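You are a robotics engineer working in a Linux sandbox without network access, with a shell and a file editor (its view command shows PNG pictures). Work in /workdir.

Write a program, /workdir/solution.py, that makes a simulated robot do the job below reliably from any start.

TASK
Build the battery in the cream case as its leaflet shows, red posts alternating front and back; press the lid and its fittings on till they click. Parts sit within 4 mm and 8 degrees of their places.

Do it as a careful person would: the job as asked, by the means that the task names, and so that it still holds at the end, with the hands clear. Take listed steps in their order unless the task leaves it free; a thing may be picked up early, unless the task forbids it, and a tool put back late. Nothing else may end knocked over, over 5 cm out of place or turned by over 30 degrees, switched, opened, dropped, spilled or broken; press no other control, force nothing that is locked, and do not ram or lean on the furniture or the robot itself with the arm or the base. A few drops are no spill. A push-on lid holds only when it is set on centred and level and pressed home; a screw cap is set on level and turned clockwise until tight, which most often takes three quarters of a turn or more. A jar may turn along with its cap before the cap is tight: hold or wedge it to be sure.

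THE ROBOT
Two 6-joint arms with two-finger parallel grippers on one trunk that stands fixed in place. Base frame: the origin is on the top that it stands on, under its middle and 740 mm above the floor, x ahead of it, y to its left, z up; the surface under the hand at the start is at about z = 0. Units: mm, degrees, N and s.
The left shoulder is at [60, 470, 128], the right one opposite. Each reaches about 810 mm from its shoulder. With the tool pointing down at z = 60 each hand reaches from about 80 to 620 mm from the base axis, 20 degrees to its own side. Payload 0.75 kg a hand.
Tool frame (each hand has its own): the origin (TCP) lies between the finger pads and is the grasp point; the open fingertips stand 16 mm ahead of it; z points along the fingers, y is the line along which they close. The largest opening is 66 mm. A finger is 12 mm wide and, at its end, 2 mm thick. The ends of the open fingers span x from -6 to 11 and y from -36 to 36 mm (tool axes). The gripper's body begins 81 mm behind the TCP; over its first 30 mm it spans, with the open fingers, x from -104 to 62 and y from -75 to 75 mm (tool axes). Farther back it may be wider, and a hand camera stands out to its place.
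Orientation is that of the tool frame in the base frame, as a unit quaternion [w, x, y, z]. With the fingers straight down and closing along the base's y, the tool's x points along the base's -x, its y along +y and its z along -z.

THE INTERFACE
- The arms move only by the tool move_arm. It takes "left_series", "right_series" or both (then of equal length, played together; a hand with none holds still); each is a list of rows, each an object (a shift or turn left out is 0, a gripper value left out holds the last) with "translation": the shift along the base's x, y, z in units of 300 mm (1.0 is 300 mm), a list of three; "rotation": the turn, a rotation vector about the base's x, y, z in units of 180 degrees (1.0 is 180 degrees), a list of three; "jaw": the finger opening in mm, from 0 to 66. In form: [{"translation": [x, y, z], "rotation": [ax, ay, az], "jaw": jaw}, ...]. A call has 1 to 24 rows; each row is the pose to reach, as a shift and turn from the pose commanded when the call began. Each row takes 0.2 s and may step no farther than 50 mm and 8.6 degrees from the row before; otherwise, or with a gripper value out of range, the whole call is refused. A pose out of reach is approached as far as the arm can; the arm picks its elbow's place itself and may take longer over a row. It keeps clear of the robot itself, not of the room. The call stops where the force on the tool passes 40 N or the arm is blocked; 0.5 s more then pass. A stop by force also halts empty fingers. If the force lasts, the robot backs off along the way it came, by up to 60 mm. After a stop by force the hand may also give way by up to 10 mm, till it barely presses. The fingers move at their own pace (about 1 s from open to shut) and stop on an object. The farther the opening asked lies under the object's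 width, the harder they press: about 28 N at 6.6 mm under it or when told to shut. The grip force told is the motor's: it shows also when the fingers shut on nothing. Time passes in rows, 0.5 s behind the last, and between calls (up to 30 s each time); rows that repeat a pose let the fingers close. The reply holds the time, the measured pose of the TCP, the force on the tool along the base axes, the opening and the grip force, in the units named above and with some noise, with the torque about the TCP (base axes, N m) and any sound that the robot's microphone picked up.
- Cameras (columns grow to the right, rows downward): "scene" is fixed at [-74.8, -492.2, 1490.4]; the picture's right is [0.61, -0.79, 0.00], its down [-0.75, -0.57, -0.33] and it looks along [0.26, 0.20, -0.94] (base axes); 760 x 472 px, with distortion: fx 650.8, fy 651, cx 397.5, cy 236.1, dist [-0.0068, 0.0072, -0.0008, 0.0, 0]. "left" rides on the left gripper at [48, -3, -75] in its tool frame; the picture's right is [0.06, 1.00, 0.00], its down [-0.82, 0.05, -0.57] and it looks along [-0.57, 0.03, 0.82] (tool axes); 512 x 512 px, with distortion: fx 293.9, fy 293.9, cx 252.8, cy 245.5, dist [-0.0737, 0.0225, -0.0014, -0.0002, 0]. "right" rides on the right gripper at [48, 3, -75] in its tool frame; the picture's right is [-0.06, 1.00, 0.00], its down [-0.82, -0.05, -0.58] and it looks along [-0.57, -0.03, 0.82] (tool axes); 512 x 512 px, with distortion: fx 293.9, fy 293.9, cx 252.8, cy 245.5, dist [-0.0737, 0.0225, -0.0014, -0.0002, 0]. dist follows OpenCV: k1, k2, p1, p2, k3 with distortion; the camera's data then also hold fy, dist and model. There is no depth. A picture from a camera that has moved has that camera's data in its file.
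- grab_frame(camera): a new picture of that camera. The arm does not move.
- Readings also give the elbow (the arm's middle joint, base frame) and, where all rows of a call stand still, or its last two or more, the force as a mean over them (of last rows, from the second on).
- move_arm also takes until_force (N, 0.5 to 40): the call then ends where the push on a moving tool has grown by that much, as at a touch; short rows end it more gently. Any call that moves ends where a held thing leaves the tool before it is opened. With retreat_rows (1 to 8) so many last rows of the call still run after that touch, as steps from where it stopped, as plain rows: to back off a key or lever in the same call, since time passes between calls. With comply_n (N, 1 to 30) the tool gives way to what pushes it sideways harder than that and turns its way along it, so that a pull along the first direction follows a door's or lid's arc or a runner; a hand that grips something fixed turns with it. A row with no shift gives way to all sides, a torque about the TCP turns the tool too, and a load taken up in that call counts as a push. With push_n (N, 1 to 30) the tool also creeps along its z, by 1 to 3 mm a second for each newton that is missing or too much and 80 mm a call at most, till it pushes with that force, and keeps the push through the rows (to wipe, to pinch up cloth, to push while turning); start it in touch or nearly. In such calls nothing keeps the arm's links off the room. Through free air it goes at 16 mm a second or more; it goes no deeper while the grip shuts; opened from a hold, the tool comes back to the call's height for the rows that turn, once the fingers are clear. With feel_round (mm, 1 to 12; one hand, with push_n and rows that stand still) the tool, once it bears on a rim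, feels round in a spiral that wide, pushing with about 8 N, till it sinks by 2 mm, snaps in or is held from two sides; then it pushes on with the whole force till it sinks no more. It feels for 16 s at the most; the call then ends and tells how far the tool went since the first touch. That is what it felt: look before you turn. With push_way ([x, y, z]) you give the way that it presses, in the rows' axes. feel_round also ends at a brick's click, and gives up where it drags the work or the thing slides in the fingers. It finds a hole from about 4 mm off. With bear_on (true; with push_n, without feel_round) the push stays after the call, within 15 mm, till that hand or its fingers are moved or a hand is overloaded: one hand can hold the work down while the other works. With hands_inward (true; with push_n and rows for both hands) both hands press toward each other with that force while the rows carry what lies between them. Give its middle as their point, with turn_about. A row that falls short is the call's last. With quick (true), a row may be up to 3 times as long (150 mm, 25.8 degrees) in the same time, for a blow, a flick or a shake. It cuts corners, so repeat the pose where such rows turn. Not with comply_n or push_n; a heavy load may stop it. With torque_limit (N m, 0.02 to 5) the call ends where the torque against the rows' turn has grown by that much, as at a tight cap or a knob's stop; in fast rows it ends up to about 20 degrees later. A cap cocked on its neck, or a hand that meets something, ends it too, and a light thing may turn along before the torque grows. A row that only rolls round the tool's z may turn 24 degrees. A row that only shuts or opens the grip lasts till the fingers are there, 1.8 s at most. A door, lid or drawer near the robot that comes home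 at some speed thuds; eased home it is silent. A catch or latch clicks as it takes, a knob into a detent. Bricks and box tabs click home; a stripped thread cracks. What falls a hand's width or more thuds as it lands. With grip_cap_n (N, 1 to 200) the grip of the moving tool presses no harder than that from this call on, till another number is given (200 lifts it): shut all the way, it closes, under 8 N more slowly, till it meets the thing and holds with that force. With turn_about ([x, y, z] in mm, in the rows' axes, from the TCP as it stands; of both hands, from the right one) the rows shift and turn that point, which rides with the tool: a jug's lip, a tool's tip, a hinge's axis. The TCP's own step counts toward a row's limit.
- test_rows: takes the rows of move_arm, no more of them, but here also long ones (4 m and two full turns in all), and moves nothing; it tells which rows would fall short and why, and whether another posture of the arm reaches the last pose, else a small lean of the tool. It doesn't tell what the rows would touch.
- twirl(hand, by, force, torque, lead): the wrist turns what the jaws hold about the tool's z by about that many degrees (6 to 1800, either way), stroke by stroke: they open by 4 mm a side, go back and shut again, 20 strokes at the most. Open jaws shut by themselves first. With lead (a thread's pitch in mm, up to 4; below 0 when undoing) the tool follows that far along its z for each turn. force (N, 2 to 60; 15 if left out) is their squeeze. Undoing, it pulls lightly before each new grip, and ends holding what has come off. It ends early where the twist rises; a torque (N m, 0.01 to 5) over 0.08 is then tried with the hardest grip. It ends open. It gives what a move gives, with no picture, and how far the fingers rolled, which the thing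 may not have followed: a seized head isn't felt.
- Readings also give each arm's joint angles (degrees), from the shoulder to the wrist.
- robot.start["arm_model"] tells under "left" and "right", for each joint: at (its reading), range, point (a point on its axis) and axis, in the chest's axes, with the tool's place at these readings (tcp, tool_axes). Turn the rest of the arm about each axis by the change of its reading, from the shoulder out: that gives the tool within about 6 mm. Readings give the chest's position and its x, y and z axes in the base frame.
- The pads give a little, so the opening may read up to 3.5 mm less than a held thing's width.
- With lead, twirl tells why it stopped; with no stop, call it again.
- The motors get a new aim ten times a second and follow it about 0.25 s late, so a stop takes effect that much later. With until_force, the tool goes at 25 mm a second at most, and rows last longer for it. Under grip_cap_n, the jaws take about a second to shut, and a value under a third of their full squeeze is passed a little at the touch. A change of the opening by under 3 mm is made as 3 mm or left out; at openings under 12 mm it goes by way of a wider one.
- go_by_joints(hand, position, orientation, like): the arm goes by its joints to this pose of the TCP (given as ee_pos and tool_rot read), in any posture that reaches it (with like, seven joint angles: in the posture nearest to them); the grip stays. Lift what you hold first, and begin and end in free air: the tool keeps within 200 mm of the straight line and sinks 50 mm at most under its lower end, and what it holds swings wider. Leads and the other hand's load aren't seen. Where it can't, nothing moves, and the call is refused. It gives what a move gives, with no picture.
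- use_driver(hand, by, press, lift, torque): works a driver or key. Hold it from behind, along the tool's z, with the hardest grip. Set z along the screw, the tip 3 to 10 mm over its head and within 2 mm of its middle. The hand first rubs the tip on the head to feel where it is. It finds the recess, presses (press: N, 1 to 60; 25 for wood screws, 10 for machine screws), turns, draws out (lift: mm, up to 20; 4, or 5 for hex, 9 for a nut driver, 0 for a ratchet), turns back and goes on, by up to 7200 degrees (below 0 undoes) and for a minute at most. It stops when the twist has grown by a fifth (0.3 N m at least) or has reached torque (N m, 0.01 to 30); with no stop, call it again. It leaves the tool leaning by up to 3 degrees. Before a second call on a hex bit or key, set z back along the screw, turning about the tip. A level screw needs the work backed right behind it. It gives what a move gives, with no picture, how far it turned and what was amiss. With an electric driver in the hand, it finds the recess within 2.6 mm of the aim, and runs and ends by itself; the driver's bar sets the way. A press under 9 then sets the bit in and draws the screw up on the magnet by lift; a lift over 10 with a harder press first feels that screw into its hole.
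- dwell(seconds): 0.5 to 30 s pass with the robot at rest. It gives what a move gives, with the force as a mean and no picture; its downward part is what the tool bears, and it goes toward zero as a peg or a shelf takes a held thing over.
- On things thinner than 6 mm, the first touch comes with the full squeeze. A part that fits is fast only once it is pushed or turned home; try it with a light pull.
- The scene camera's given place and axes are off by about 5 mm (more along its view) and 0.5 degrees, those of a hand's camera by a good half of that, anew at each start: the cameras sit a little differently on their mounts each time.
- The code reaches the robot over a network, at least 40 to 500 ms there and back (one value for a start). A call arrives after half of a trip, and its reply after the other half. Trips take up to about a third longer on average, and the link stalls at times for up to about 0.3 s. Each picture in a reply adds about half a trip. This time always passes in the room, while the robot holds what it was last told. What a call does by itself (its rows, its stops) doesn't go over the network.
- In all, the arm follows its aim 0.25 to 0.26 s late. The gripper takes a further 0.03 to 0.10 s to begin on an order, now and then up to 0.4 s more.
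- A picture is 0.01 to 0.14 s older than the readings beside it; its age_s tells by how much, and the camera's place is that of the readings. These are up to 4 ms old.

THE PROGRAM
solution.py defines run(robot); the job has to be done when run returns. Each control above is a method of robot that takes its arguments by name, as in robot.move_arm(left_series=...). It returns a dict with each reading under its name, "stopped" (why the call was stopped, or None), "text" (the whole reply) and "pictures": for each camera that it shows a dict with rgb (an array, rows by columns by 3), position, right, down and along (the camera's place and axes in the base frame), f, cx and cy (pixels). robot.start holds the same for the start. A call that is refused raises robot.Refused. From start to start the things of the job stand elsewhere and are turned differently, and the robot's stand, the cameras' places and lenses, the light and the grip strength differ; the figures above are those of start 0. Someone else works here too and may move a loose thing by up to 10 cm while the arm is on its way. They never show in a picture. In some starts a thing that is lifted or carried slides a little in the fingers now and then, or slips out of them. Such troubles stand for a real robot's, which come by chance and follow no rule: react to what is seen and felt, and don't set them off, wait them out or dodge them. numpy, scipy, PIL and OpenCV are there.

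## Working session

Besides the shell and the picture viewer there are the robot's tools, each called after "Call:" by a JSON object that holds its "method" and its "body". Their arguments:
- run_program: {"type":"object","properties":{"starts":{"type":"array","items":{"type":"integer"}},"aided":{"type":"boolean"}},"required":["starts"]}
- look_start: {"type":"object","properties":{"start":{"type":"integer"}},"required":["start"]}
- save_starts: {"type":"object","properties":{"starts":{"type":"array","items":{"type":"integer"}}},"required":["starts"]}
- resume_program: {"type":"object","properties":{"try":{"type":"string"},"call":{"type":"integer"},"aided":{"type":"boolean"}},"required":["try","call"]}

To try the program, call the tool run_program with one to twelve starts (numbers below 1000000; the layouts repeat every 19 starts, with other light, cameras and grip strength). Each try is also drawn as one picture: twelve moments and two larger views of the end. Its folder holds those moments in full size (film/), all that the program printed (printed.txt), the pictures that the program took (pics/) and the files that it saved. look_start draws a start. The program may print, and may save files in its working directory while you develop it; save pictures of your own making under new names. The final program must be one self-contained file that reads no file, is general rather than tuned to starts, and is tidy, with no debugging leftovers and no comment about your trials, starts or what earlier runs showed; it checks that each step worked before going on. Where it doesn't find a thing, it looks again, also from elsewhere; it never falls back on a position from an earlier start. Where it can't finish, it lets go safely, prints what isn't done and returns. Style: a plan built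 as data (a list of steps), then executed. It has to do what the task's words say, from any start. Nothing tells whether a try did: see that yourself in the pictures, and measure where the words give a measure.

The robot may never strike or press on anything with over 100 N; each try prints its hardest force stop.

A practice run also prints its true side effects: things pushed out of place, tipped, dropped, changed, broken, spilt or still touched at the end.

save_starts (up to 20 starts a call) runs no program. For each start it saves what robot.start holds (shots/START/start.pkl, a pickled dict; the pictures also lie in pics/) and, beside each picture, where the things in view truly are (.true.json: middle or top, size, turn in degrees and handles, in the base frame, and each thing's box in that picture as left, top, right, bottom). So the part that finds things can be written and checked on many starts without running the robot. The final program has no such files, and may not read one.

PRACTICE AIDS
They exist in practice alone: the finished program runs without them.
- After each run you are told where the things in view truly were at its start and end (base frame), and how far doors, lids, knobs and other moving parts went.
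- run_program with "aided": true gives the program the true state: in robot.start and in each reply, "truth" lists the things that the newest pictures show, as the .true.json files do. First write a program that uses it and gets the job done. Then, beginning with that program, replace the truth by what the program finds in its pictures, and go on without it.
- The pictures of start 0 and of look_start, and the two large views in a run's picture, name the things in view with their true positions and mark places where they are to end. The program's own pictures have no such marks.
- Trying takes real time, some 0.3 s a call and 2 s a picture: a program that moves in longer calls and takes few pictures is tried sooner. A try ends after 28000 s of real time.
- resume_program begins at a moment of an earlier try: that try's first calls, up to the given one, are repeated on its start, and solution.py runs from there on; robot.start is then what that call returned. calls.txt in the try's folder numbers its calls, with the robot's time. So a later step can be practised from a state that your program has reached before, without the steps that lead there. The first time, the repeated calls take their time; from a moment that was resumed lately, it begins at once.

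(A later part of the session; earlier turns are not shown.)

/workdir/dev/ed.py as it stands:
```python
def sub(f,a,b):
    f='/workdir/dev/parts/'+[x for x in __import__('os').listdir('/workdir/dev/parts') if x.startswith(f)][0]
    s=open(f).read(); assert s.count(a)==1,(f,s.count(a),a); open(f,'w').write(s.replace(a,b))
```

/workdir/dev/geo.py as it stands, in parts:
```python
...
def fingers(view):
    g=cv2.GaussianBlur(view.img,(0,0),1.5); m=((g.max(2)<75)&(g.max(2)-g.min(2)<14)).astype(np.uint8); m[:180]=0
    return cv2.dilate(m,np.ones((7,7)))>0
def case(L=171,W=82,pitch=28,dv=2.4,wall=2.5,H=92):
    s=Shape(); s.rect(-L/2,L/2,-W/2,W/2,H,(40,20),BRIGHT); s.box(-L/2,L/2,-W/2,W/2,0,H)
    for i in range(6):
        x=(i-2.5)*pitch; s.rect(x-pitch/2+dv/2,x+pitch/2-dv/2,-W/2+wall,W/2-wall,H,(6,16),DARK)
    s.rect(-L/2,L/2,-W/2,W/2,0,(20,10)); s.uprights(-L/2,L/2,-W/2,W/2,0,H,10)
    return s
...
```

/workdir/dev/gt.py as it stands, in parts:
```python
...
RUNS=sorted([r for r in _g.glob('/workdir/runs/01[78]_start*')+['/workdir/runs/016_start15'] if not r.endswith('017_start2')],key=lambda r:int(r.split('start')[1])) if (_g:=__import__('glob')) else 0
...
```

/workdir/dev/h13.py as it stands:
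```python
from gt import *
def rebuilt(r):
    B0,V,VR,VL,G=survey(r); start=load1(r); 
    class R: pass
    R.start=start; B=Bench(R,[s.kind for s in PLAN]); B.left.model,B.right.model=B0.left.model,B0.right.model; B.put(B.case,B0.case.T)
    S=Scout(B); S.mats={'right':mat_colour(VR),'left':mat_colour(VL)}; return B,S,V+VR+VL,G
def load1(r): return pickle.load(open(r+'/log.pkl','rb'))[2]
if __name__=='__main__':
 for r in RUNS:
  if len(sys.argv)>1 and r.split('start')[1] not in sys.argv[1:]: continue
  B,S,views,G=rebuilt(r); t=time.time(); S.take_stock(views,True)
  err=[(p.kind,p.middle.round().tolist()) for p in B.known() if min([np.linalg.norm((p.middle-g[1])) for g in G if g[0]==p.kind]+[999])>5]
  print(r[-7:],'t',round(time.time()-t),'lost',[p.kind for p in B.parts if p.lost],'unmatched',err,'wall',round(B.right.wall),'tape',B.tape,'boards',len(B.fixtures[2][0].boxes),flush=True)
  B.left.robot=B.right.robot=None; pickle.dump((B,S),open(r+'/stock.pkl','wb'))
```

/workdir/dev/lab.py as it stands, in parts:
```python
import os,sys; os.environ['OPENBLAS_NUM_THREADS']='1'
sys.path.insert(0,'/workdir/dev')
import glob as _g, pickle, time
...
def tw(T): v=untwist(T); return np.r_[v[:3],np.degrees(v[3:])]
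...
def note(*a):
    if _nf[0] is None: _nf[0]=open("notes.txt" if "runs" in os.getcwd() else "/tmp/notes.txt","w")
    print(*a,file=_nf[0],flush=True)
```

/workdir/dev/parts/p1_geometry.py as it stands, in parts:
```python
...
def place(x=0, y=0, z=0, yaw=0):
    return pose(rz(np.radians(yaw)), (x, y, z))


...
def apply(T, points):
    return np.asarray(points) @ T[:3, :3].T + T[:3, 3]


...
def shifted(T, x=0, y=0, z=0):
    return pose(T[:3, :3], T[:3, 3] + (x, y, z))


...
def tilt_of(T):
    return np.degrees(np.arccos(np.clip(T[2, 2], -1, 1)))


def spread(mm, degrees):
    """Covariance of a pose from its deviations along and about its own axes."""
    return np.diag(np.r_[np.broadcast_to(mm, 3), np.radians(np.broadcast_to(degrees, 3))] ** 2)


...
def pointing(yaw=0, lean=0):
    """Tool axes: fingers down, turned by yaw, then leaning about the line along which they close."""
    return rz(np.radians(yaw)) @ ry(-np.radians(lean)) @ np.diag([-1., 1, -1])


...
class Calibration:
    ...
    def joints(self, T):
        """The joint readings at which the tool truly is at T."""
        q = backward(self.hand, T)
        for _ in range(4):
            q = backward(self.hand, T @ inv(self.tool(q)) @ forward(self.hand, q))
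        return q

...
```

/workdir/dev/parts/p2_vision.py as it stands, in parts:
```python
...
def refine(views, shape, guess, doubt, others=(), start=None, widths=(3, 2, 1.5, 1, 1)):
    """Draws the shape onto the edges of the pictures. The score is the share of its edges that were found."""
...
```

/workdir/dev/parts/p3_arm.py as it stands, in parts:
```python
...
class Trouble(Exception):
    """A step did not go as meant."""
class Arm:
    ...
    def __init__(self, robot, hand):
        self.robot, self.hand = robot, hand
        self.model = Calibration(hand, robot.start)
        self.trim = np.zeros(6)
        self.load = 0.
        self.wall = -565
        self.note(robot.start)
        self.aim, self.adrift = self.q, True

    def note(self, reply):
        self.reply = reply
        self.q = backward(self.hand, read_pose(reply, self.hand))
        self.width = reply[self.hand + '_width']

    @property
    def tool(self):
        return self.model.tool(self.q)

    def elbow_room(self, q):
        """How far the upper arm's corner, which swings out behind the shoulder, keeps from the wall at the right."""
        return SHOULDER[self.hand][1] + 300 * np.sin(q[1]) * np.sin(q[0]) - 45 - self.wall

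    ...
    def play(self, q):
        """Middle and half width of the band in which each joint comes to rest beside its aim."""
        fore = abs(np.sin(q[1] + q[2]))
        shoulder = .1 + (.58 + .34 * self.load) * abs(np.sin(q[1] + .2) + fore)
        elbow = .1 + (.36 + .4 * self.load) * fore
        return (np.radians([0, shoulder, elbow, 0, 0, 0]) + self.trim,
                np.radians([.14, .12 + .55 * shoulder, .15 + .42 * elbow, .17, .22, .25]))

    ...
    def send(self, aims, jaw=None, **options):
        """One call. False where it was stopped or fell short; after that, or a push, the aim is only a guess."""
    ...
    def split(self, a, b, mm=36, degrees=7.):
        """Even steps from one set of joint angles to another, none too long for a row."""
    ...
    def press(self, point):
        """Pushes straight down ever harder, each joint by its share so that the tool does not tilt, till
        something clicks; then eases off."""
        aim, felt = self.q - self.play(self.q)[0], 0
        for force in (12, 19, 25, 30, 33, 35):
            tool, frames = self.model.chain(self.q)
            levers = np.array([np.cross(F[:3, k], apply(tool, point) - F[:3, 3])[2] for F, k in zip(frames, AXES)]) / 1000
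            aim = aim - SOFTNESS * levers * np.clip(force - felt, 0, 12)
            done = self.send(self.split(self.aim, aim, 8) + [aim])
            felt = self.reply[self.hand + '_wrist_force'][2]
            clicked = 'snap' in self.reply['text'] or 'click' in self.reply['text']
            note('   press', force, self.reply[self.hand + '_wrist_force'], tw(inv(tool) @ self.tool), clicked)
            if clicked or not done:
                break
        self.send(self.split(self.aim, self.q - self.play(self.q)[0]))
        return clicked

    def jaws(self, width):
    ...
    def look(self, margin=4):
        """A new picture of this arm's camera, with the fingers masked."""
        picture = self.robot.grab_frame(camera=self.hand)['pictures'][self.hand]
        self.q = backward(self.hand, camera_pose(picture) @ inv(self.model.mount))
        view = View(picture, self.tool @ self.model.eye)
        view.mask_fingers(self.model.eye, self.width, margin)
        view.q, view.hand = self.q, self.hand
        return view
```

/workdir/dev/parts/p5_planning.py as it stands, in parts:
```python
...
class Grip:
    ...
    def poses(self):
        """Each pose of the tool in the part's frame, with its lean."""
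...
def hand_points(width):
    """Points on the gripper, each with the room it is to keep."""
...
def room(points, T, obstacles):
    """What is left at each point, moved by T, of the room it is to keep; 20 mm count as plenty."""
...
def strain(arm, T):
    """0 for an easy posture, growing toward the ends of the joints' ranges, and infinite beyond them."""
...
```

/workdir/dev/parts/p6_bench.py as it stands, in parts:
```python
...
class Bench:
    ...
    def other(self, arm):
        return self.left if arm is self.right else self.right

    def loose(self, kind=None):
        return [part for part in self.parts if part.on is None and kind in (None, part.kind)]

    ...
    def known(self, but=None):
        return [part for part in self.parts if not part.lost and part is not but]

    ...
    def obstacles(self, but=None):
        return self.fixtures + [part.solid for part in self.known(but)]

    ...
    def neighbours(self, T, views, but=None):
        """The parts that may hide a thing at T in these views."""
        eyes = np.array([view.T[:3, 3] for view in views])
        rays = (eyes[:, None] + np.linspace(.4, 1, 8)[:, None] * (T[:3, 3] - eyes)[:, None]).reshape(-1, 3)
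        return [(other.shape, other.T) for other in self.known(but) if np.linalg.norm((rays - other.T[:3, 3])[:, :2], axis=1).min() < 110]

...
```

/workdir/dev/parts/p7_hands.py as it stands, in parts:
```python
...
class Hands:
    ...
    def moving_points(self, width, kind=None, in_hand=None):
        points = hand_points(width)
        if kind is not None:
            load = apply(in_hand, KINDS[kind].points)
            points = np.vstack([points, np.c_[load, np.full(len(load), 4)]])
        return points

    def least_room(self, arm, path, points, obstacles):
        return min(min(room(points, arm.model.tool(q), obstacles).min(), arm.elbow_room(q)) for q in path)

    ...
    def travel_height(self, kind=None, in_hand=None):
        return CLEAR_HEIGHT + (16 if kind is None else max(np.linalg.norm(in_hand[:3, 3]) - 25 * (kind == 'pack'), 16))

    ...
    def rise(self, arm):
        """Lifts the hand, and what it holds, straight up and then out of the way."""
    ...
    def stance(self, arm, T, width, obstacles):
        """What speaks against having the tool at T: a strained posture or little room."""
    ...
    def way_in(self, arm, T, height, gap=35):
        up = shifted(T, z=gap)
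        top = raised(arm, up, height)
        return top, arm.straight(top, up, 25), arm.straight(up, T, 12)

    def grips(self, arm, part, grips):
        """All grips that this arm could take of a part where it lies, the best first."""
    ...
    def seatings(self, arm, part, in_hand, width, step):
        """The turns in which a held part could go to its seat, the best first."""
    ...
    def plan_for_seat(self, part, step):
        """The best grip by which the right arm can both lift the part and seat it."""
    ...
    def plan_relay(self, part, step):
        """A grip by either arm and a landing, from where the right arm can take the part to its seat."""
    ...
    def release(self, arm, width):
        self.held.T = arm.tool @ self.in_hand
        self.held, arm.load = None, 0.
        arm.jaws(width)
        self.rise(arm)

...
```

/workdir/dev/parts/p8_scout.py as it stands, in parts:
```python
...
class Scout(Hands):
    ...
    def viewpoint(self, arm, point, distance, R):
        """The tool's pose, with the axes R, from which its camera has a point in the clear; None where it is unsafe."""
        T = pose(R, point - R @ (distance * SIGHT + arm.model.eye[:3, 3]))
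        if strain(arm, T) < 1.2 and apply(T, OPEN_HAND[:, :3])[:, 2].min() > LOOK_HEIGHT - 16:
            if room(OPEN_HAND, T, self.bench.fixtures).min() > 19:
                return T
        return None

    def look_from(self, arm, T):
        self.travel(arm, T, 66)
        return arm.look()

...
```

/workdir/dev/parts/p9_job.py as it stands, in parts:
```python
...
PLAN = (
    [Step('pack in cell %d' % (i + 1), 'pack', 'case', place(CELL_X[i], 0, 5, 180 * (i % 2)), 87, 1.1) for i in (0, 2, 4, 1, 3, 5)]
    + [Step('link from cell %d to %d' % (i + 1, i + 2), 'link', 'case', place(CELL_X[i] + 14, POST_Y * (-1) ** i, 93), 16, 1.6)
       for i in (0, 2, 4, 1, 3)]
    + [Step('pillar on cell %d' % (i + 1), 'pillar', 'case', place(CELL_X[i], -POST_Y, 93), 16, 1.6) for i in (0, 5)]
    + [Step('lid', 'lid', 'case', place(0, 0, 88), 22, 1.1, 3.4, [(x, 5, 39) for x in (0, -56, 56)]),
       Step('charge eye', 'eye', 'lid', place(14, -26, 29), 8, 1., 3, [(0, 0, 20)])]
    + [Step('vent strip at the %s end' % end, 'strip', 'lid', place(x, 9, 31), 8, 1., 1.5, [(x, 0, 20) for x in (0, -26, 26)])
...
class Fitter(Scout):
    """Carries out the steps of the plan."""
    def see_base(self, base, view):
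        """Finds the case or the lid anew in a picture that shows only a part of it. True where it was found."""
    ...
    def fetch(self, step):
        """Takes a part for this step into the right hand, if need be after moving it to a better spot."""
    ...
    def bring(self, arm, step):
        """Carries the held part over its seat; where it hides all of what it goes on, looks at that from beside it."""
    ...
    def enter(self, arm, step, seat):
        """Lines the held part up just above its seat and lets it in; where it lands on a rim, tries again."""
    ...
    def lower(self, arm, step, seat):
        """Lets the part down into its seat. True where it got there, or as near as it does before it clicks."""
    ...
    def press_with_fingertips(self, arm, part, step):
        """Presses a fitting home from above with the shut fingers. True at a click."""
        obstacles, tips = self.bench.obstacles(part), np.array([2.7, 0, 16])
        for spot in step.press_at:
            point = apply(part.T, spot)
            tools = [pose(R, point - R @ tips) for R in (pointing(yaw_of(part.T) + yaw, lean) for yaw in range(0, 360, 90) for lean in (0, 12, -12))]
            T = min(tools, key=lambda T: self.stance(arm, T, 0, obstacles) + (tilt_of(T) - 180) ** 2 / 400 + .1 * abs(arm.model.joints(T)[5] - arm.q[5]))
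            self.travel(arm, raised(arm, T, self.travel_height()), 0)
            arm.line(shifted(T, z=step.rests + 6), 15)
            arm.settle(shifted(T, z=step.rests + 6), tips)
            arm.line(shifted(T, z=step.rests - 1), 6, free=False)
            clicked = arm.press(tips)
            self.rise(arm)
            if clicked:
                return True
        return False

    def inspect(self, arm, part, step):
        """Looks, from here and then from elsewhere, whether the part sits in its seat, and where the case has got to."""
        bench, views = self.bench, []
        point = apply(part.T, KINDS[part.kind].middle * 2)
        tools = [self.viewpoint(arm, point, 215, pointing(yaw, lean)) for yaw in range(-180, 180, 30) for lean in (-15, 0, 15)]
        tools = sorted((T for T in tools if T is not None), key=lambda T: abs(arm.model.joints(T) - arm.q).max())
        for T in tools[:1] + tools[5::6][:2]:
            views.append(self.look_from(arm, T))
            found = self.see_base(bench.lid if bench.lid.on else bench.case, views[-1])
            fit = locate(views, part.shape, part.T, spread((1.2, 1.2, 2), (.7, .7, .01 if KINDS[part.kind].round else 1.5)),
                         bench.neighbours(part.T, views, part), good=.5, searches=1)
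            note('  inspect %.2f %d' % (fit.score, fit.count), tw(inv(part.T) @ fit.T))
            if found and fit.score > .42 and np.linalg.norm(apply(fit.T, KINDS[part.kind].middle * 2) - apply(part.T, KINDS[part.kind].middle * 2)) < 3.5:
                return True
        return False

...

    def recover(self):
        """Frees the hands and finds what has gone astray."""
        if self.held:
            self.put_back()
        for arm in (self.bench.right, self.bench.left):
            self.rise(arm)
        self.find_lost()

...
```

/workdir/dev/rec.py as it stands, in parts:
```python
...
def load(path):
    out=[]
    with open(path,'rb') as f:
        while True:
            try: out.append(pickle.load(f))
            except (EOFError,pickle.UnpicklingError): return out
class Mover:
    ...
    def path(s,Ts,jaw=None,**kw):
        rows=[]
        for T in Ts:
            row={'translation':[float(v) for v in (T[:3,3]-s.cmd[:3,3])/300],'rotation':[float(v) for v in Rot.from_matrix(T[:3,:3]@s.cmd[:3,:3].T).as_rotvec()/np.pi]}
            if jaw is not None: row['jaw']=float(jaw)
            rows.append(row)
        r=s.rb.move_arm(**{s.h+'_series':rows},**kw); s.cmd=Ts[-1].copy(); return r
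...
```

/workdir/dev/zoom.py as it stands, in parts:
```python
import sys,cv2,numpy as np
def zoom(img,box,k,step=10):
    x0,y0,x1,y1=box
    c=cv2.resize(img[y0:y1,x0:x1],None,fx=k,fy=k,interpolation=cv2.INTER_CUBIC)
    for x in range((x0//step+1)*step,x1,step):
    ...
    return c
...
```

```bash
cd /workdir/dev; python - <<'E'
from lab import *
for n,k,r in load('/workdir/runs/015_start14/log.pkl'):
    if 'heard' in r: print(n,r['heard'],[l for l in r['text'].split('\n') if 'heard' in l])
print(n,r.keys())
E
python - <<'E'
import sys; sys.path.insert(0,'/workdir/dev')
from ed import sub
sub('p3','''        self.wall = -565
''','''        self.wall = -565
        self.clicked = False
''')
sub('p3','''        self.width = reply[self.hand + '_width']
''','''        self.width = reply[self.hand + '_width']
        self.listen(reply)

    def listen(self, reply):
        self.clicked |= any(sound in str(reply.get('heard')) for sound in ('snap', 'click'))
''')
sub('p3','''            clicked = 'snap' in self.reply['text'] or 'click' in self.reply['text']
            note('   press', force, self.reply[self.hand + '_wrist_force'], tw(inv(tool) @ self.tool), clicked)
            if clicked or not done:
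                break
        self.send(self.split(self.aim, self.q - self.play(self.q)[0]))
        return clicked
''','''            note('   press', force, self.reply[self.hand + '_wrist_force'], tw(inv(tool) @ self.tool), self.clicked)
            if self.clicked or not done:
                break
        self.send(self.split(self.aim, self.q - self.play(self.q)[0]))
''')
sub('p3','''        picture = self.robot.grab_frame(camera=self.hand)['pictures'][self.hand]
''','''        reply = self.robot.grab_frame(camera=self.hand)
        picture = reply['pictures'][self.hand]
        self.listen(reply)
''')
sub('p9',"8, 1., 3, [(0, 0, 20)])]","8, 1., 5.7, [(0, 0, 20)])]")
sub('p9','''            clicked = arm.press(tips)
            self.rise(arm)
            if clicked:
                return True
        return False
''','''            arm.press(tips)
            self.rise(arm)
            if arm.clicked:
                return
''')
sub('p9','''with the shut fingers. True at a click."""''','''with the shut fingers."""''')
f='/workdir/dev/parts/p9_job.py'; s=open(f).read()
a=s.index('    def inspect('); b=s.index('    def recover(')
s=s[:a]+'''    def inspect(self, arm, part):
        """Looks, from here and then from elsewhere, where the case has got to and where the part sits on it."""
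        bench, kind, views = self.bench, KINDS[part.kind], []
        tools = [self.viewpoint(arm, apply(part.T, 2 * kind.middle), 215, pointing(yaw, lean)) for yaw in range(-180, 180, 30) for lean in (-15, 0, 15)]
        tools = sorted((T for T in tools if T is not None), key=lambda T: abs(arm.model.joints(T) - arm.q).max())
        for T in tools[:1] + tools[5::6][:2]:
            views.append(self.look_from(arm, T))
            found = self.see_base(bench.lid if bench.lid.on else bench.case, views[-1])
            doubt, others = spread((1.2, 1.2, 2), (.7, .7, .01 if kind.round else 1.5)), bench.neighbours(part.T, views, part)
            fit = max((refine(views, part.shape, shifted(part.T, z=high), doubt, others) for high in (0, 6, 12)), key=lambda fit: fit.score)
            note('  inspect %.2f %d' % (fit.score, fit.count), tw(inv(part.T) @ fit.T))
            astray = np.linalg.norm(apply(fit.T, 2 * kind.middle) - apply(part.T, 2 * kind.middle)) > 3.5
            if found and fit.score > .42 and (not astray or len(views) > 1):
                return fit.T if astray else part.T
        return None

    def fit(self, step):
        bench, arm, base = self.bench, self.bench.right, self.bench.base(step)
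        self.fetch(step)
        part, seat, arm.clicked = self.held, self.bring(arm, step), False
        for _ in range(3):
            self.enter(arm, step, seat)
            if self.lower(arm, step, seat):
                break
        else:
            raise Trouble('the %s jams' % step.kind)
        if step.press_at and not arm.clicked:
            arm.press(self.in_hand[:3, 3])
        self.release(arm, arm.width + 9)
        part.on, part.seat = base, seat
        bench.put(base, base.T)
        seen = self.inspect(arm, part)
        if step.press_at and not arm.clicked:
            self.press_with_fingertips(arm, part, step)
            seen = self.inspect(arm, part)
        if not (arm.clicked if step.press_at else seen is part.T):
            part.on, part.T = None, part.T if seen is None else seen
            raise Trouble('the %s does not sit home' % step.kind)

'''+s[b:]
open(f,'w').write(s)
E
cd /workdir/dev; cat > h16.py <<'E'
from h13 import *
class Mock:
    class Refused(Exception): pass
    def test_rows(s,**k): return {'text':''}
def dry(B,S):
    B.left.robot=B.right.robot=Mock(); F=Fitter(B); out=[]
    for a in (B.left,B.right): a.q=a.aim=a.model.joints(HOME[a.hand])
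    for step in PLAN:
        t=time.time(); parts=sorted((p for p in B.loose(step.kind) if not p.lost),key=lambda p:np.linalg.norm(p.middle-SHOULDER['right'])); got=None
        for p in parts:
            plan=F.plan_for_seat(p,step)
            if plan: got=p; out.append('%s%.1f'%(step.kind[0],plan.cost)); break
        for p in parts if not got else ():
            r=F.plan_relay(p,step)
            if r: got=p; out.append('[%s %s w%d lean%d c%.1f %s>%s %ds]'%(step.kind,r[0].arm.hand,r[0].grip.width,180-tilt_of(r[0].hold),r[0].cost,p.T[:2,3].round().astype(int),r[1][:2,3].round().astype(int),time.time()-t)); break
        if not got and parts: got=parts[0]; out.append('\n   FAIL %s %s grips %d %d\n'%(step.name,tw(got.T).round(),*[len(F.grips(a,got,KINDS[got.kind].grips+KINDS[got.kind].spare_grips)) for a in (B.right,B.left)]))
        if got: got.on,got.seat=B.base(step),step.seat; B.put(got.on,got.on.T)
    return ' '.join(out)
if __name__=='__main__':
  for r in RUNS:
    if len(sys.argv)>1 and r.split('start')[1] not in sys.argv[1:]: continue
    B,S=pickle.load(open(r+'/stock.pkl','rb'))
    for p in B.parts: p.tried=[]
    t=time.time(); print(r[-7:],dry(B,S),round(time.time()-t),flush=True)
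E
python h16.py 0 1 3 4 5 > /tmp/o1 2>&1 & python h16.py 9 11 12 15 16 > /tmp/o2 2>&1; wait; cat /tmp/o1 /tmp/o2
```

```text
move_arm snap ['heard: snap']
move_arm snap ['heard: snap']
move_arm snap ['heard: snap']
grab_frame dict_keys(['stopped', 'text', 'taken', 'truth', 'pictures'])
_start0 p0.1 p0.4 
   FAIL pack in cell 5 [470.   1.   0.  -0.   0. -15.] grips 6 3
 
   FAIL pack in cell 2 [175. 144.  -0.   0.   1.   2.] grips 6 36
 
   FAIL pack in cell 4 [378. 170.   2.  -1.  -0. 165.] grips 0 34
 
   FAIL pack in cell 6 [466. 126.   1.  -1.   1. -79.] grips 0 17
 l0.1 l0.1 l0.0 l0.1 
   FAIL link from cell 4 to 5 [ 221. -623.   -1.   -0.   -0.   17.] grips 4 0
 p0.2 p0.0 l0.1 e0.1 s0.3 s0.2 r0.0 b1.1 43
_start1 p0.3 
   FAIL pack in cell 3 [  63.   81.   -1.    0.   -0. -119.] grips 0 4
 
   FAIL pack in cell 5 [ 95. 189.  -1.   0.   0. -84.] grips 4 25
 
   FAIL pack in cell 2 [266. 170.   7.  -0.  -0. -87.] grips 2 36
 
   FAIL pack in cell 4 [474.  60.  -2.   0.   0. 176.] grips 2 14
 
   FAIL pack in cell 6 [191. 285.  -2.  -1.   0.  21.] grips 0 29
 l0.3 l0.1 l0.1 l0.0 l0.7 p0.3 p0.1 l0.2 e0.1 s1.3 s1.1 r1.1 b1.1 56
_start3 p0.4 p0.2 
   FAIL pack in cell 5 [437.  62.   0.  -0.   0.  16.] grips 2 16
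 
   FAIL pack in cell 2 [331. 125.   8.  -0.   0. -89.] grips 1 34
 
   FAIL pack in cell 4 [552. 131.  -2.   0.  -0.  82.] grips 0 4
 
   FAIL pack in cell 6 [435. 228.  -1.  -0.   0. -12.] grips 0 31
 l2.3 l0.5 l0.1 l1.2 l1.5 p0.0 p0.1 l0.1 e0.3 s0.1 
   FAIL vent strip at the - end [ 357. -175.   -1.    0.    1.   88.] grips 2 0
 r0.0 b0.0 36
_start4 p0.1 p3.4 
   FAIL pack in cell 5 [196. 173.   3.  -7.  -5. 113.] grips 2 30
 
   FAIL pack in cell 2 [472. 102.  -2.   0.   0.  -6.] grips 0 16
 
   FAIL pack in cell 4 [250. 229.  -1.   1.   0. -96.] grips 0 36
 
   FAIL pack in cell 6 [519. 200.   2.   0.   0.  58.] grips 0 8
 l0.4 l0.0 l1.6 
   FAIL link from cell 2 to 3 [  64. -348.   -0.   -0.   -0.   41.] grips 0 0
 
   FAIL link from cell 4 to 5 [130. -68.   0.  -0.  -0.  78.] grips 1 1
 p2.3 p0.3 l0.1 e0.0 s0.2 s0.1 r0.4 b2.4 43
_start5 p1.1 p0.1 
   FAIL pack in cell 5 [ 173.  118.    0.    0.    1. -153.] grips 7 30
 
   FAIL pack in cell 2 [274. 119.   8.  -0.  -1. -91.] grips 4 35
 
   FAIL pack in cell 4 [193. 197.   5.  -5.  -6.  91.] grips 2 31
 
   FAIL pack in cell 6 [490. 121.  -0.  -0.  -0. 149.] grips 0 21
 l1.1 l4.2 l0.1 l0.0 l0.4 p0.0 p0.0 l0.1 e0.1 s0.3 s0.2 r1.2 b0.0 42
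_start9 p0.1 p1.4 
   FAIL pack in cell 5 [ 100.  191.   -1.    0.    0. -138.] grips 1 33
 
   FAIL pack in cell 2 [226. 248.  -0.   0.   0. -80.] grips 0 34
 
   FAIL pack in cell 4 [ 447.  177.   -0.    0.    0. -173.] grips 0 24
 
   FAIL pack in cell 6 [ 390.  250.    5.    0.  -11. -179.] grips 0 35
 l2.0 l1.1 l0.2 l0.1 l0.3 p0.3 p0.1 l0.1 e0.4 s0.3 s1.1 r2.5 b0.0 40
start11 p0.2 
   FAIL pack in cell 3 [ 99.  49.   3.  -4.  -6. 108.] grips 3 3
 
   FAIL pack in cell 5 [232. 127.   7.  -1.   0.  91.] grips 4 36
 
   FAIL pack in cell 2 [459.  25.   0.   0.  -0. 106.] grips 3 9
 
   FAIL pack in cell 4 [438. 141.  -0.   0.  -0.  41.] grips 0 26
 
   FAIL pack in cell 6 [209. 237.  10. -57.  67.  66.] grips 0 4
 l0.3 l0.1 l0.4 l0.2 l3.3 p0.3 p0.0 l0.3 e0.1 s0.1 s0.2 r0.0 b0.1 50
start12 p1.2 p2.5 
   FAIL pack in cell 5 [268. 118.   7.  -0.  -0. -91.] grips 4 36
 
   FAIL pack in cell 2 [475.  90.  -1.   0.   0. 158.] grips 2 15
 
   FAIL pack in cell 4 [ 152.  228.    0.    1.   -0. -102.] grips 0 36
 
   FAIL pack in cell 6 [487. 202.  -1.   0.   0. -18.] grips 0 22
 l0.1 l0.0 l0.3 l0.1 l0.3 p0.0 p0.1 l0.1 e0.0 s2.5 s0.1 r0.3 b0.4 40
start15 p0.3 p1.3 p1.4 
   FAIL pack in cell 2 [476. -42.   0.   0.  -0. -21.] grips 9 2
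 
   FAIL pack in cell 4 [308. 139.  18. -53. -68. -80.] grips 0 5
 
   FAIL pack in cell 6 [557.  86.   1.  -0.  -0. 111.] grips 0 2
 l0.8 l0.5 l0.1 l0.2 
   FAIL link from cell 4 to 5 [ 149. -604.   -1.    0.   -0.   30.] grips 9 0
 p0.3 p0.3 
   FAIL lid [ 464. -265.   -0.   -0.    0.  -89.] grips 4 0
 e0.3 s0.1 
   FAIL vent strip at the - end [ 380. -213.   -1.    1.    1.   74.] grips 0 0
 r0.0 b0.3 22
start16 p0.2 p1.3 
   FAIL pack in cell 5 [146.  60.   4.  -7.  -5. 107.] grips 5 14
 
   FAIL pack in cell 2 [ 53. 173.  -0.   0.  -0.  36.] grips 4 36
 
   FAIL pack in cell 4 [209. 194.   4.  -7.   1.  24.] grips 0 28
 
   FAIL pack in cell 6 [524. 109.  -1.   0.   0. 105.] grips 0 12
 l0.3 l0.3 l0.4 l0.5 
   FAIL link from cell 4 to 5 [ 90. -24.  -0.   0.   0.  90.] grips 4 4
 p0.1 p0.0 l0.1 e0.2 s0.2 s0.1 r0.0 b0.0 41
```

```bash
cd /workdir/dev; python - <<'E'
from ed import sub
sub('p7','''r * np.sin(a), 10, 14) for r''','''r * np.sin(a), 8, 14) for r''')
sub('p7','''        chosen, found = [], []
''','''        chosen, found, parts = [], [], [other.solid for other in self.bench.known(part)]
''')
sub('p7','''room(ring, place(*spot), obstacles)''','''room(ring, place(*spot), parts)''')
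E
python h16.py 0 1 3 4 5 > /tmp/o1 2>&1 & python h16.py 9 11 12 15 16 > /tmp/o2 2>&1; wait; cat /tmp/o1 /tmp/o2
```

```text
_start0 p0.1 p0.4 [pack right w23 lean30 c2.4 [470   1]>[ 440 -488] 3s] [pack left w23 lean0 c0.0 [175 144]>[136 -24] 3s] [pack left w52 lean0 c0.1 [378 170]>[136   8] 2s] [pack left w23 lean10 c0.6 [466 126]>[136 -24] 2s] l0.1 l0.1 l0.0 l0.1 [link right w46 lean10 c1.4 [ 221 -623]>[ 408 -504] 5s] p0.2 p0.0 l0.1 e0.1 s0.3 s0.2 r0.0 b1.1 24
_start1 p0.3 [pack left w52 lean19 c1.2 [63 81]>[184 -40] 3s] [pack left w52 lean0 c0.0 [ 95 189]>[152  -8] 3s] [pack left w52 lean0 c0.0 [266 170]>[152  -8] 3s] [pack left w23 lean19 c1.4 [474  60]>[152  24] 2s] [pack left w23 lean0 c0.0 [191 285]>[152  -8] 3s] l0.3 l0.1 l0.1 l0.0 l0.7 p0.3 p0.1 l0.2 e0.1 s1.3 s1.1 r1.1 b1.1 22
_start3 p0.4 p0.2 [pack left w23 lean10 c0.3 [437  62]>[152  -8] 3s] [pack left w52 lean0 c0.1 [331 125]>[152  -8] 2s] [pack left w23 lean30 c3.3 [552 131]>[152  -8] 2s] [pack left w52 lean0 c0.0 [435 228]>[152  -8] 2s] l2.3 l0.5 l0.1 l1.2 l1.5 p0.0 p0.1 l0.1 e0.3 s0.1 
   FAIL vent strip at the - end [ 357. -175.   -1.    0.    1.   88.] grips 2 0
 r0.0 b0.0 18
_start4 p0.1 p3.4 [pack left w52 lean0 c0.0 [196 173]>[168   8] 2s] [pack left w23 lean10 c0.4 [472 102]>[168   8] 2s] [pack left w52 lean0 c0.1 [250 229]>[168   8] 2s] [pack left w52 lean0 c0.6 [519 200]>[168   8] 2s] l0.4 l0.0 l1.6 [link right w46 lean10 c0.6 [130 -68]>[ 408 -472] 5s] 
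   FAIL link from cell 4 to 5 [  64. -348.   -0.   -0.   -0.   41.] grips 0 0
 p2.3 p0.3 l0.1 e0.0 s0.2 s0.1 r0.4 b2.4 22
_start5 p1.1 p0.1 [pack left w23 lean0 c0.0 [173 118]>[152  -8] 3s] [pack left w52 lean0 c0.0 [274 119]>[152  -8] 3s] [pack left w52 lean0 c0.0 [193 197]>[152  -8] 3s] [pack left w52 lean10 c0.3 [490 121]>[248 -24] 3s] l1.1 l4.2 l0.1 l0.0 l0.4 p0.0 p0.0 l0.1 e0.1 s0.3 s0.2 r1.2 b0.0 20
_start9 p0.1 p1.4 [pack left w23 lean0 c0.1 [100 191]>[152   8] 3s] [pack left w52 lean0 c0.0 [226 248]>[152   8] 3s] [pack left w23 lean0 c0.1 [447 177]>[152   8] 3s] [pack left w52 lean0 c0.1 [390 250]>[152   8] 3s] l2.0 l1.1 l0.2 l0.1 l0.3 p0.3 p0.1 l0.1 e0.4 s0.3 s1.1 r2.5 b0.0 19
start11 p0.2 [pack left w23 lean19 c2.5 [99 49]>[152 -24] 2s] [pack left w52 lean0 c0.0 [232 127]>[152 -24] 2s] [pack left w52 lean19 c1.9 [459  25]>[184 -24] 2s] [pack left w23 lean0 c0.0 [438 141]>[152 -24] 3s] [pack left w52 lean19 c2.6 [209 237]>[184 -24] 2s] l0.3 l0.1 l0.4 l0.2 l3.3 p0.3 p0.0 l0.3 e0.1 s0.1 s0.2 r0.0 b0.1 20
start12 p1.2 p2.5 [pack left w52 lean0 c0.0 [268 118]>[152   8] 3s] [pack left w52 lean10 c0.5 [475  90]>[152   8] 2s] [pack left w52 lean0 c0.0 [152 228]>[152   8] 2s] [pack left w52 lean0 c0.0 [487 202]>[152   8] 2s] l0.1 l0.0 l0.3 l0.1 l0.3 p0.0 p0.1 l0.1 e0.0 s2.5 s0.1 r0.3 b0.4 18
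start15 p0.3 p1.3 p1.4 [pack right w23 lean19 c1.2 [476 -42]>[ 120 -120] 3s] [pack left w52 lean19 c2.1 [308 139]>[152 -72] 3s] [pack left w23 lean40 c6.0 [557  86]>[152  -8] 2s] l0.8 l0.5 l0.1 l0.2 
   FAIL link from cell 4 to 5 [ 149. -604.   -1.    0.   -0.   30.] grips 9 0
 p0.3 p0.3 
   FAIL lid [ 464. -265.   -0.   -0.    0.  -89.] grips 4 0
 e0.3 s0.1 
   FAIL vent strip at the - end [ 380. -213.   -1.    1.    1.   74.] grips 0 0
 r0.0 b0.3 19
start16 p0.2 p1.3 [pack left w23 lean0 c0.2 [146  60]>[152 -56] 1s] [pack left w23 lean0 c0.1 [ 53 173]>[152 -56] 1s] [pack left w23 lean0 c0.0 [209 194]>[152 -56] 1s] [pack left w52 lean19 c1.3 [524 109]>[152 -56] 2s] l0.3 l0.3 l0.4 l0.5 [link right w46 lean19 c2.0 [ 90 -24]>[ 440 -504] 5s] p0.1 p0.0 l0.1 e0.2 s0.2 s0.1 r0.0 b0.0 19
```

```bash
cd /workdir/dev; cat > h17.py <<'E'
from h16 import *
def why(s,kind,xy,upto):
    r=[r for r in RUNS if r.endswith('start'+s)][0]; B,S=pickle.load(open(r+'/stock.pkl','rb')); B.left.robot=B.right.robot=Mock(); F=Fitter(B); A=B.right; A.q=A.aim=A.model.joints(HOME['right'])
    for p in B.parts: p.tried=[]
    part=min(B.loose(kind),key=lambda p:np.hypot(*(p.T[:2,3]-xy)))
    for step in PLAN[:upto]:
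        p=[p for p in B.loose(step.kind) if p is not part][0]; p.on,p.seat=B.base(step),step.seat; B.put(p.on,p.on.T)
    step=PLAN[upto]; ob=B.obstacles(part); print('==',s,kind,tw(part.T),'case',tw(B.case.T),'wall',A.wall,[(round(b[0][0]/.9135),b[0][1],b[1][1]) for b in B.fixtures[2][0].boxes] if kind=='lid' else '')
    names=['table','wall','board']+[p.kind for p in B.known(part)]
    for g in KINDS[kind].grips+KINDS[kind].spare_grips:
      for hold,lean in g.poses():
        T=part.T@hold; q=A.model.joints(T); pts=hand_points(g.opening+2); rm=[room(pts,T,[o]) for o in ob]; i=int(np.argmin([x.min() for x in rm]))
        line='w%d lean %d q %s strain %.1f elbow %.0f room %.1f %s at %s'%(g.width,lean,np.degrees(q).round(),strain(A,T),A.elbow_room(q),rm[i].min(),names[i],pts[rm[i].argmin()].round())
        if np.isfinite(F.stance(A,T,g.opening+2,ob)):
            top,up,lo=F.way_in(A,T,F.travel_height(kind,inv(hold)))
            line+=' | top %.1f lower %.1f upper %.1f seats %d'%(strain(A,top),F.least_room(A,lo,hand_points(g.opening),ob),F.least_room(A,[A.model.joints(top)]+up,F.moving_points(g.opening,kind,inv(hold)),ob),len(F.seatings(A,part,inv(hold),g.width,step)))
        if rm[i].min()>-12 and (np.isfinite(strain(A,T)) or kind=='link'): print('  ',line)
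if __name__=='__main__':
  why('3','strip',(357,-175),16); why('4','link',(64,-348),10); why('15','link',(149,-604),10); why('15','lid',(464,-265),13); why('15','strip',(380,-213),16)
E
python h17.py
```

```text
== 3 strip [ 357.18 -174.67   -1.04    0.25    0.67   87.93] case [277.73 -97.29   0.     0.06   0.02 -93.76] wall -586.8889117725194 
   w18 lean -20 q [ 36.  15. 114.  26.  41. 110.] strain 0.0 elbow 118 room -11.0 lid at [ 20. -54. -70.   7.]
   w18 lean 30 q [ 33.  14. 119.  45.  37. -88.] strain 0.0 elbow 111 room -4.3 lid at [-26.  42. -62.   3.]
   w18 lean -30 q [ 32.  14. 119.  45.  37.  90.] strain 0.0 elbow 110 room -4.2 lid at [ 30. -42. -62.   3.]
   w18 lean 40 q [  28.   14.  123.   66.   38. -111.] strain 0.0 elbow 107 room 1.3 case at [-23.  41. -38.   3.] | top 0.0 lower -1.5 upper -1.5 seats 1
   w18 lean -40 q [ 28.  15. 124.  66.  38.  67.] strain 0.0 elbow 107 room 1.8 case at [ 27. -41. -38.   3.] | top 0.0 lower -1.5 upper -1.5 seats 1
== 4 link [  64.34 -348.14   -0.05   -0.11   -0.11   40.58] case [ 245.62 -113.91    0.07    0.05    0.01   92.35] wall -587.7779608219862 
   w17 lean 0 q [ 87. -31. 162.   3.  48.  48.] strain inf elbow -80 room -10.2 table at [  20.  -75. -100.    7.]
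   w17 lean 10 q [  78.  -24.  159.   11.   53. -146.] strain inf elbow -46 room -11.8 table at [-95.  25. -93.   7.]
   w17 lean -10 q [ 77. -23. 158.  11.  53.  33.] strain inf elbow -40 room -1.9 table at [ 12. -24.   6.   2.]
   w17 lean 20 q [  71.  -15.  154.   15.   59. -156.] strain inf elbow -2 room -11.0 table at [-112.   25.  -93.    7.]
   w17 lean -20 q [ 70. -14. 153.  15.  58.  23.] strain inf elbow 5 room -0.5 table at [ 12. -24.   6.   2.]
   w17 lean 30 q [  66.   -6.  149.   17.   65. -162.] strain 0.3 elbow 42 room -2.3 table at [-112.   25.  -93.    7.]
   w17 lean -30 q [ 65.  -5. 149.  17.  64.  17.] strain 0.1 elbow 48 room -1.2 pillar at [ -5. -37. -27.   3.]
   w17 lean 40 q [  63.    2.  145.   18.   71. -166.] strain 1.1 elbow 84 room -0.9 pillar at [  9.  37. -27.   3.]
   w17 lean -40 q [ 62.   4. 144.  18.  70.  13.] strain 0.0 elbow 90 room -0.4 pillar at [ -5. -37. -27.   3.]
   w46 lean 0 q [ 89. -31. 162.   3.  48. -40.] strain inf elbow -79 room -9.1 table at [12. 37.  6.  2.]
   w46 lean -10 q [ 98. -22. 158.  -4.  53. -27.] strain inf elbow -39 room -6.7 table at [12. 37.  6.  2.]
   w46 lean -20 q [104. -13. 153.  -7.  59. -18.] strain 0.3 elbow 6 room -4.9 table at [10. 34. 11.  1.]
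   w46 lean 30 q [107.  -6. 149.  -9.  65. 166.] strain 1.2 elbow 45 room -4.5 table at [-112.  -25.  -93.    7.]
   w46 lean -30 q [108.  -4. 148.  -9.  65. -13.] strain 0.0 elbow 51 room -3.7 table at [10. 34. 11.  1.]
   w46 lean 40 q [110.   3. 144. -10.  72. 170.] strain 2.6 elbow 89 room -2.2 table at [ -5. -34.  11.   1.]
   w46 lean -40 q [111.   5. 143. -10.  71. -10.] strain 0.0 elbow 95 room -2.2 table at [10. 34. 11.  1.]
== 15 link [ 149.47 -604.09   -0.88    0.08   -0.07   29.83] case [ 286.34 -247.77   -0.02   -0.01    0.06  -90.6 ] wall -686.0 
   w17 lean 0 q [-56. -20. 155.   1.  44. -83.] strain 0.5 elbow 255 room 0.6 table at [  8. -18.  16.   1.] | top 0.0 lower 0.6 upper -38.9 seats 2
   w17 lean 0 q [-57. -20. 155.   1.  44.  95.] strain 0.5 elbow 258 room -4.1 wall at [-112.   25. -140.    7.]
   w17 lean 10 q [ -69.  -19.  155.   15.   46. -106.] strain 0.5 elbow 263 room -8.5 wall at [  20.  -75. -100.    7.]
   w17 lean 10 q [-45. -18. 155. -12.  47. 117.] strain 0.4 elbow 237 room 0.6 table at [ 8. 18. 16.  1.] | top 0.0 lower 0.6 upper -34.8 seats 2
   w17 lean -10 q [-43. -18. 154. -12.  47. -61.] strain 0.4 elbow 234 room 0.6 table at [ -3. -18.  16.   1.] | top 0.0 lower 0.6 upper -31.1 seats 2
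   w17 lean 20 q [-34. -14. 153. -22.  52. 135.] strain 0.3 elbow 210 room 0.6 table at [ 8. 18. 16.  1.] | top 0.0 lower 0.6 upper -25.9 seats 2
   w17 lean -20 q [-32. -13. 153. -22.  52. -44.] strain 0.3 elbow 207 room 0.6 table at [ -3. -18.  16.   1.] | top 0.0 lower 0.6 upper -23.1 seats 2
   w17 lean 30 q [-25.  -7. 151. -28.  58. 148.] strain 0.2 elbow 187 room 0.6 table at [ 8. 18. 16.  1.] | top 0.0 lower 0.6 upper -17.8 seats 2
   w17 lean -30 q [-24.  -6. 150. -27.  58. -31.] strain 0.1 elbow 184 room 0.6 table at [ -3. -18.  16.   1.] | top 0.0 lower 0.6 upper -15.1 seats 2
   w17 lean 40 q [-18.   1. 148. -31.  64. 157.] strain 0.0 elbow 170 room 0.6 table at [ 8. 18. 16.  1.] | top 0.0 lower 0.6 upper -9.8 seats 2
   w17 lean -40 q [-17.   2. 147. -31.  64. -22.] strain 0.0 elbow 168 room 0.6 table at [ -3. -18.  16.   1.] | top 0.0 lower 0.6 upper -7.3 seats 2
   w46 lean 10 q [ -57.  -12.  149.    2.   53. -175.] strain inf elbow 225 room -10.6 table at [-112.    8.  -93.    7.]
   w46 lean 20 q [-54. -37. 168.  -3.  29.  13.] strain 2.5 elbow 317 room -8.8 table at [ 62.  -9. -95.   7.]
== 15 lid [ 463.61 -264.86   -0.29   -0.04    0.06  -88.65] case [ 286.34 -247.77   -0.02   -0.01    0.06  -90.6 ] wall -686.0 [(632, np.float32(-760.0), np.float32(-440.0)), (536, np.float32(-440.0), np.float32(-240.0)), (496, np.float32(-240.0), np.float32(-200.0)), (536, np.float32(-200.0), np.float32(-160.0)), (528, np.float32(-160.0), np.float32(-60.0)), (536, np.float32(-60.0), np.float32(0.0)), (576, np.float32(0.0), np.float32(40.0)), (608, np.float32(40.0), np.float32(60.0)), (632, np.float32(60.0), np.float32(120.0)), (584, np.float32(120.0), np.float32(140.0)), (600, np.float32(140.0), np.float32(160.0)), (496, np.float32(160.0), np.float32(420.0))]
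   w26 lean 0 q [ 27.  27.  87.   1.  65. 118.] strain 0.0 elbow 232 room -5.4 board at [ 20.  75. -70.   7.]
   w26 lean 0 q [ 27.  27.  86.   1.  66. -61.] strain 0.0 elbow 234 room -6.9 board at [-18. -75. -70.   7.]
   w26 lean 10 q [ 31.  30.  82.  -8.  72. 125.] strain 0.0 elbow 248 room -8.0 board at [ 20.  75. -70.   7.]
   w26 lean 10 q [ 23.  25.  91.  11.  60. -71.] strain 0.0 elbow 220 room 5.8 board at [-18. -75. -70.   7.] | top 0.0 lower 5.8 upper -0.4 seats 1
   w26 lean -10 q [ 22.  25.  92.  12.  60. 109.] strain 0.0 elbow 219 room 9.1 board at [ 20.  75. -70.   7.] | top 0.0 lower 9.1 upper -0.4 seats 1
   w26 lean -10 q [ 31.  31.  81.  -8.  73. -54.] strain 0.0 elbow 250 room -8.2 board at [-18. -75. -70.   7.]
   w26 lean 20 q [ 34.  34.  77. -16.  80. 130.] strain 0.0 elbow 266 room -10.1 board at [ 20.  75. -70.   7.]
   w26 lean 20 q [ 19.  24.  95.  24.  57. -82.] strain 0.0 elbow 209 room 16.6 board at [-16. -38. -17.   3.] | top 0.0 lower 17.4 upper -0.4 seats 1
   w26 lean -20 q [18. 24. 95. 24. 57. 97.] strain 0.0 elbow 208 room 17.4 board at [14. 31.  0.  2.] | top 0.0 lower 18.1 upper -0.4 seats 1
   w26 lean -20 q [ 35.  35.  76. -16.  80. -49.] strain 0.0 elbow 269 room -10.5 board at [-18. -75. -70.   7.]
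== 15 strip [ 379.85 -213.24   -0.61    0.62    0.57   73.95] case [ 286.34 -247.77   -0.02   -0.01    0.06  -90.6 ] wall -686.0 
   w18 lean 40 q [ 47.  45.  68. -16. 103. 157.] strain 0.0 elbow 326 room -3.7 lid at [-18. -75. -70.   7.]
   w18 lean -40 q [ 47.  46.  67. -16. 103. -23.] strain 0.0 elbow 329 room -1.2 lid at [ 20.  75. -70.   7.]
```

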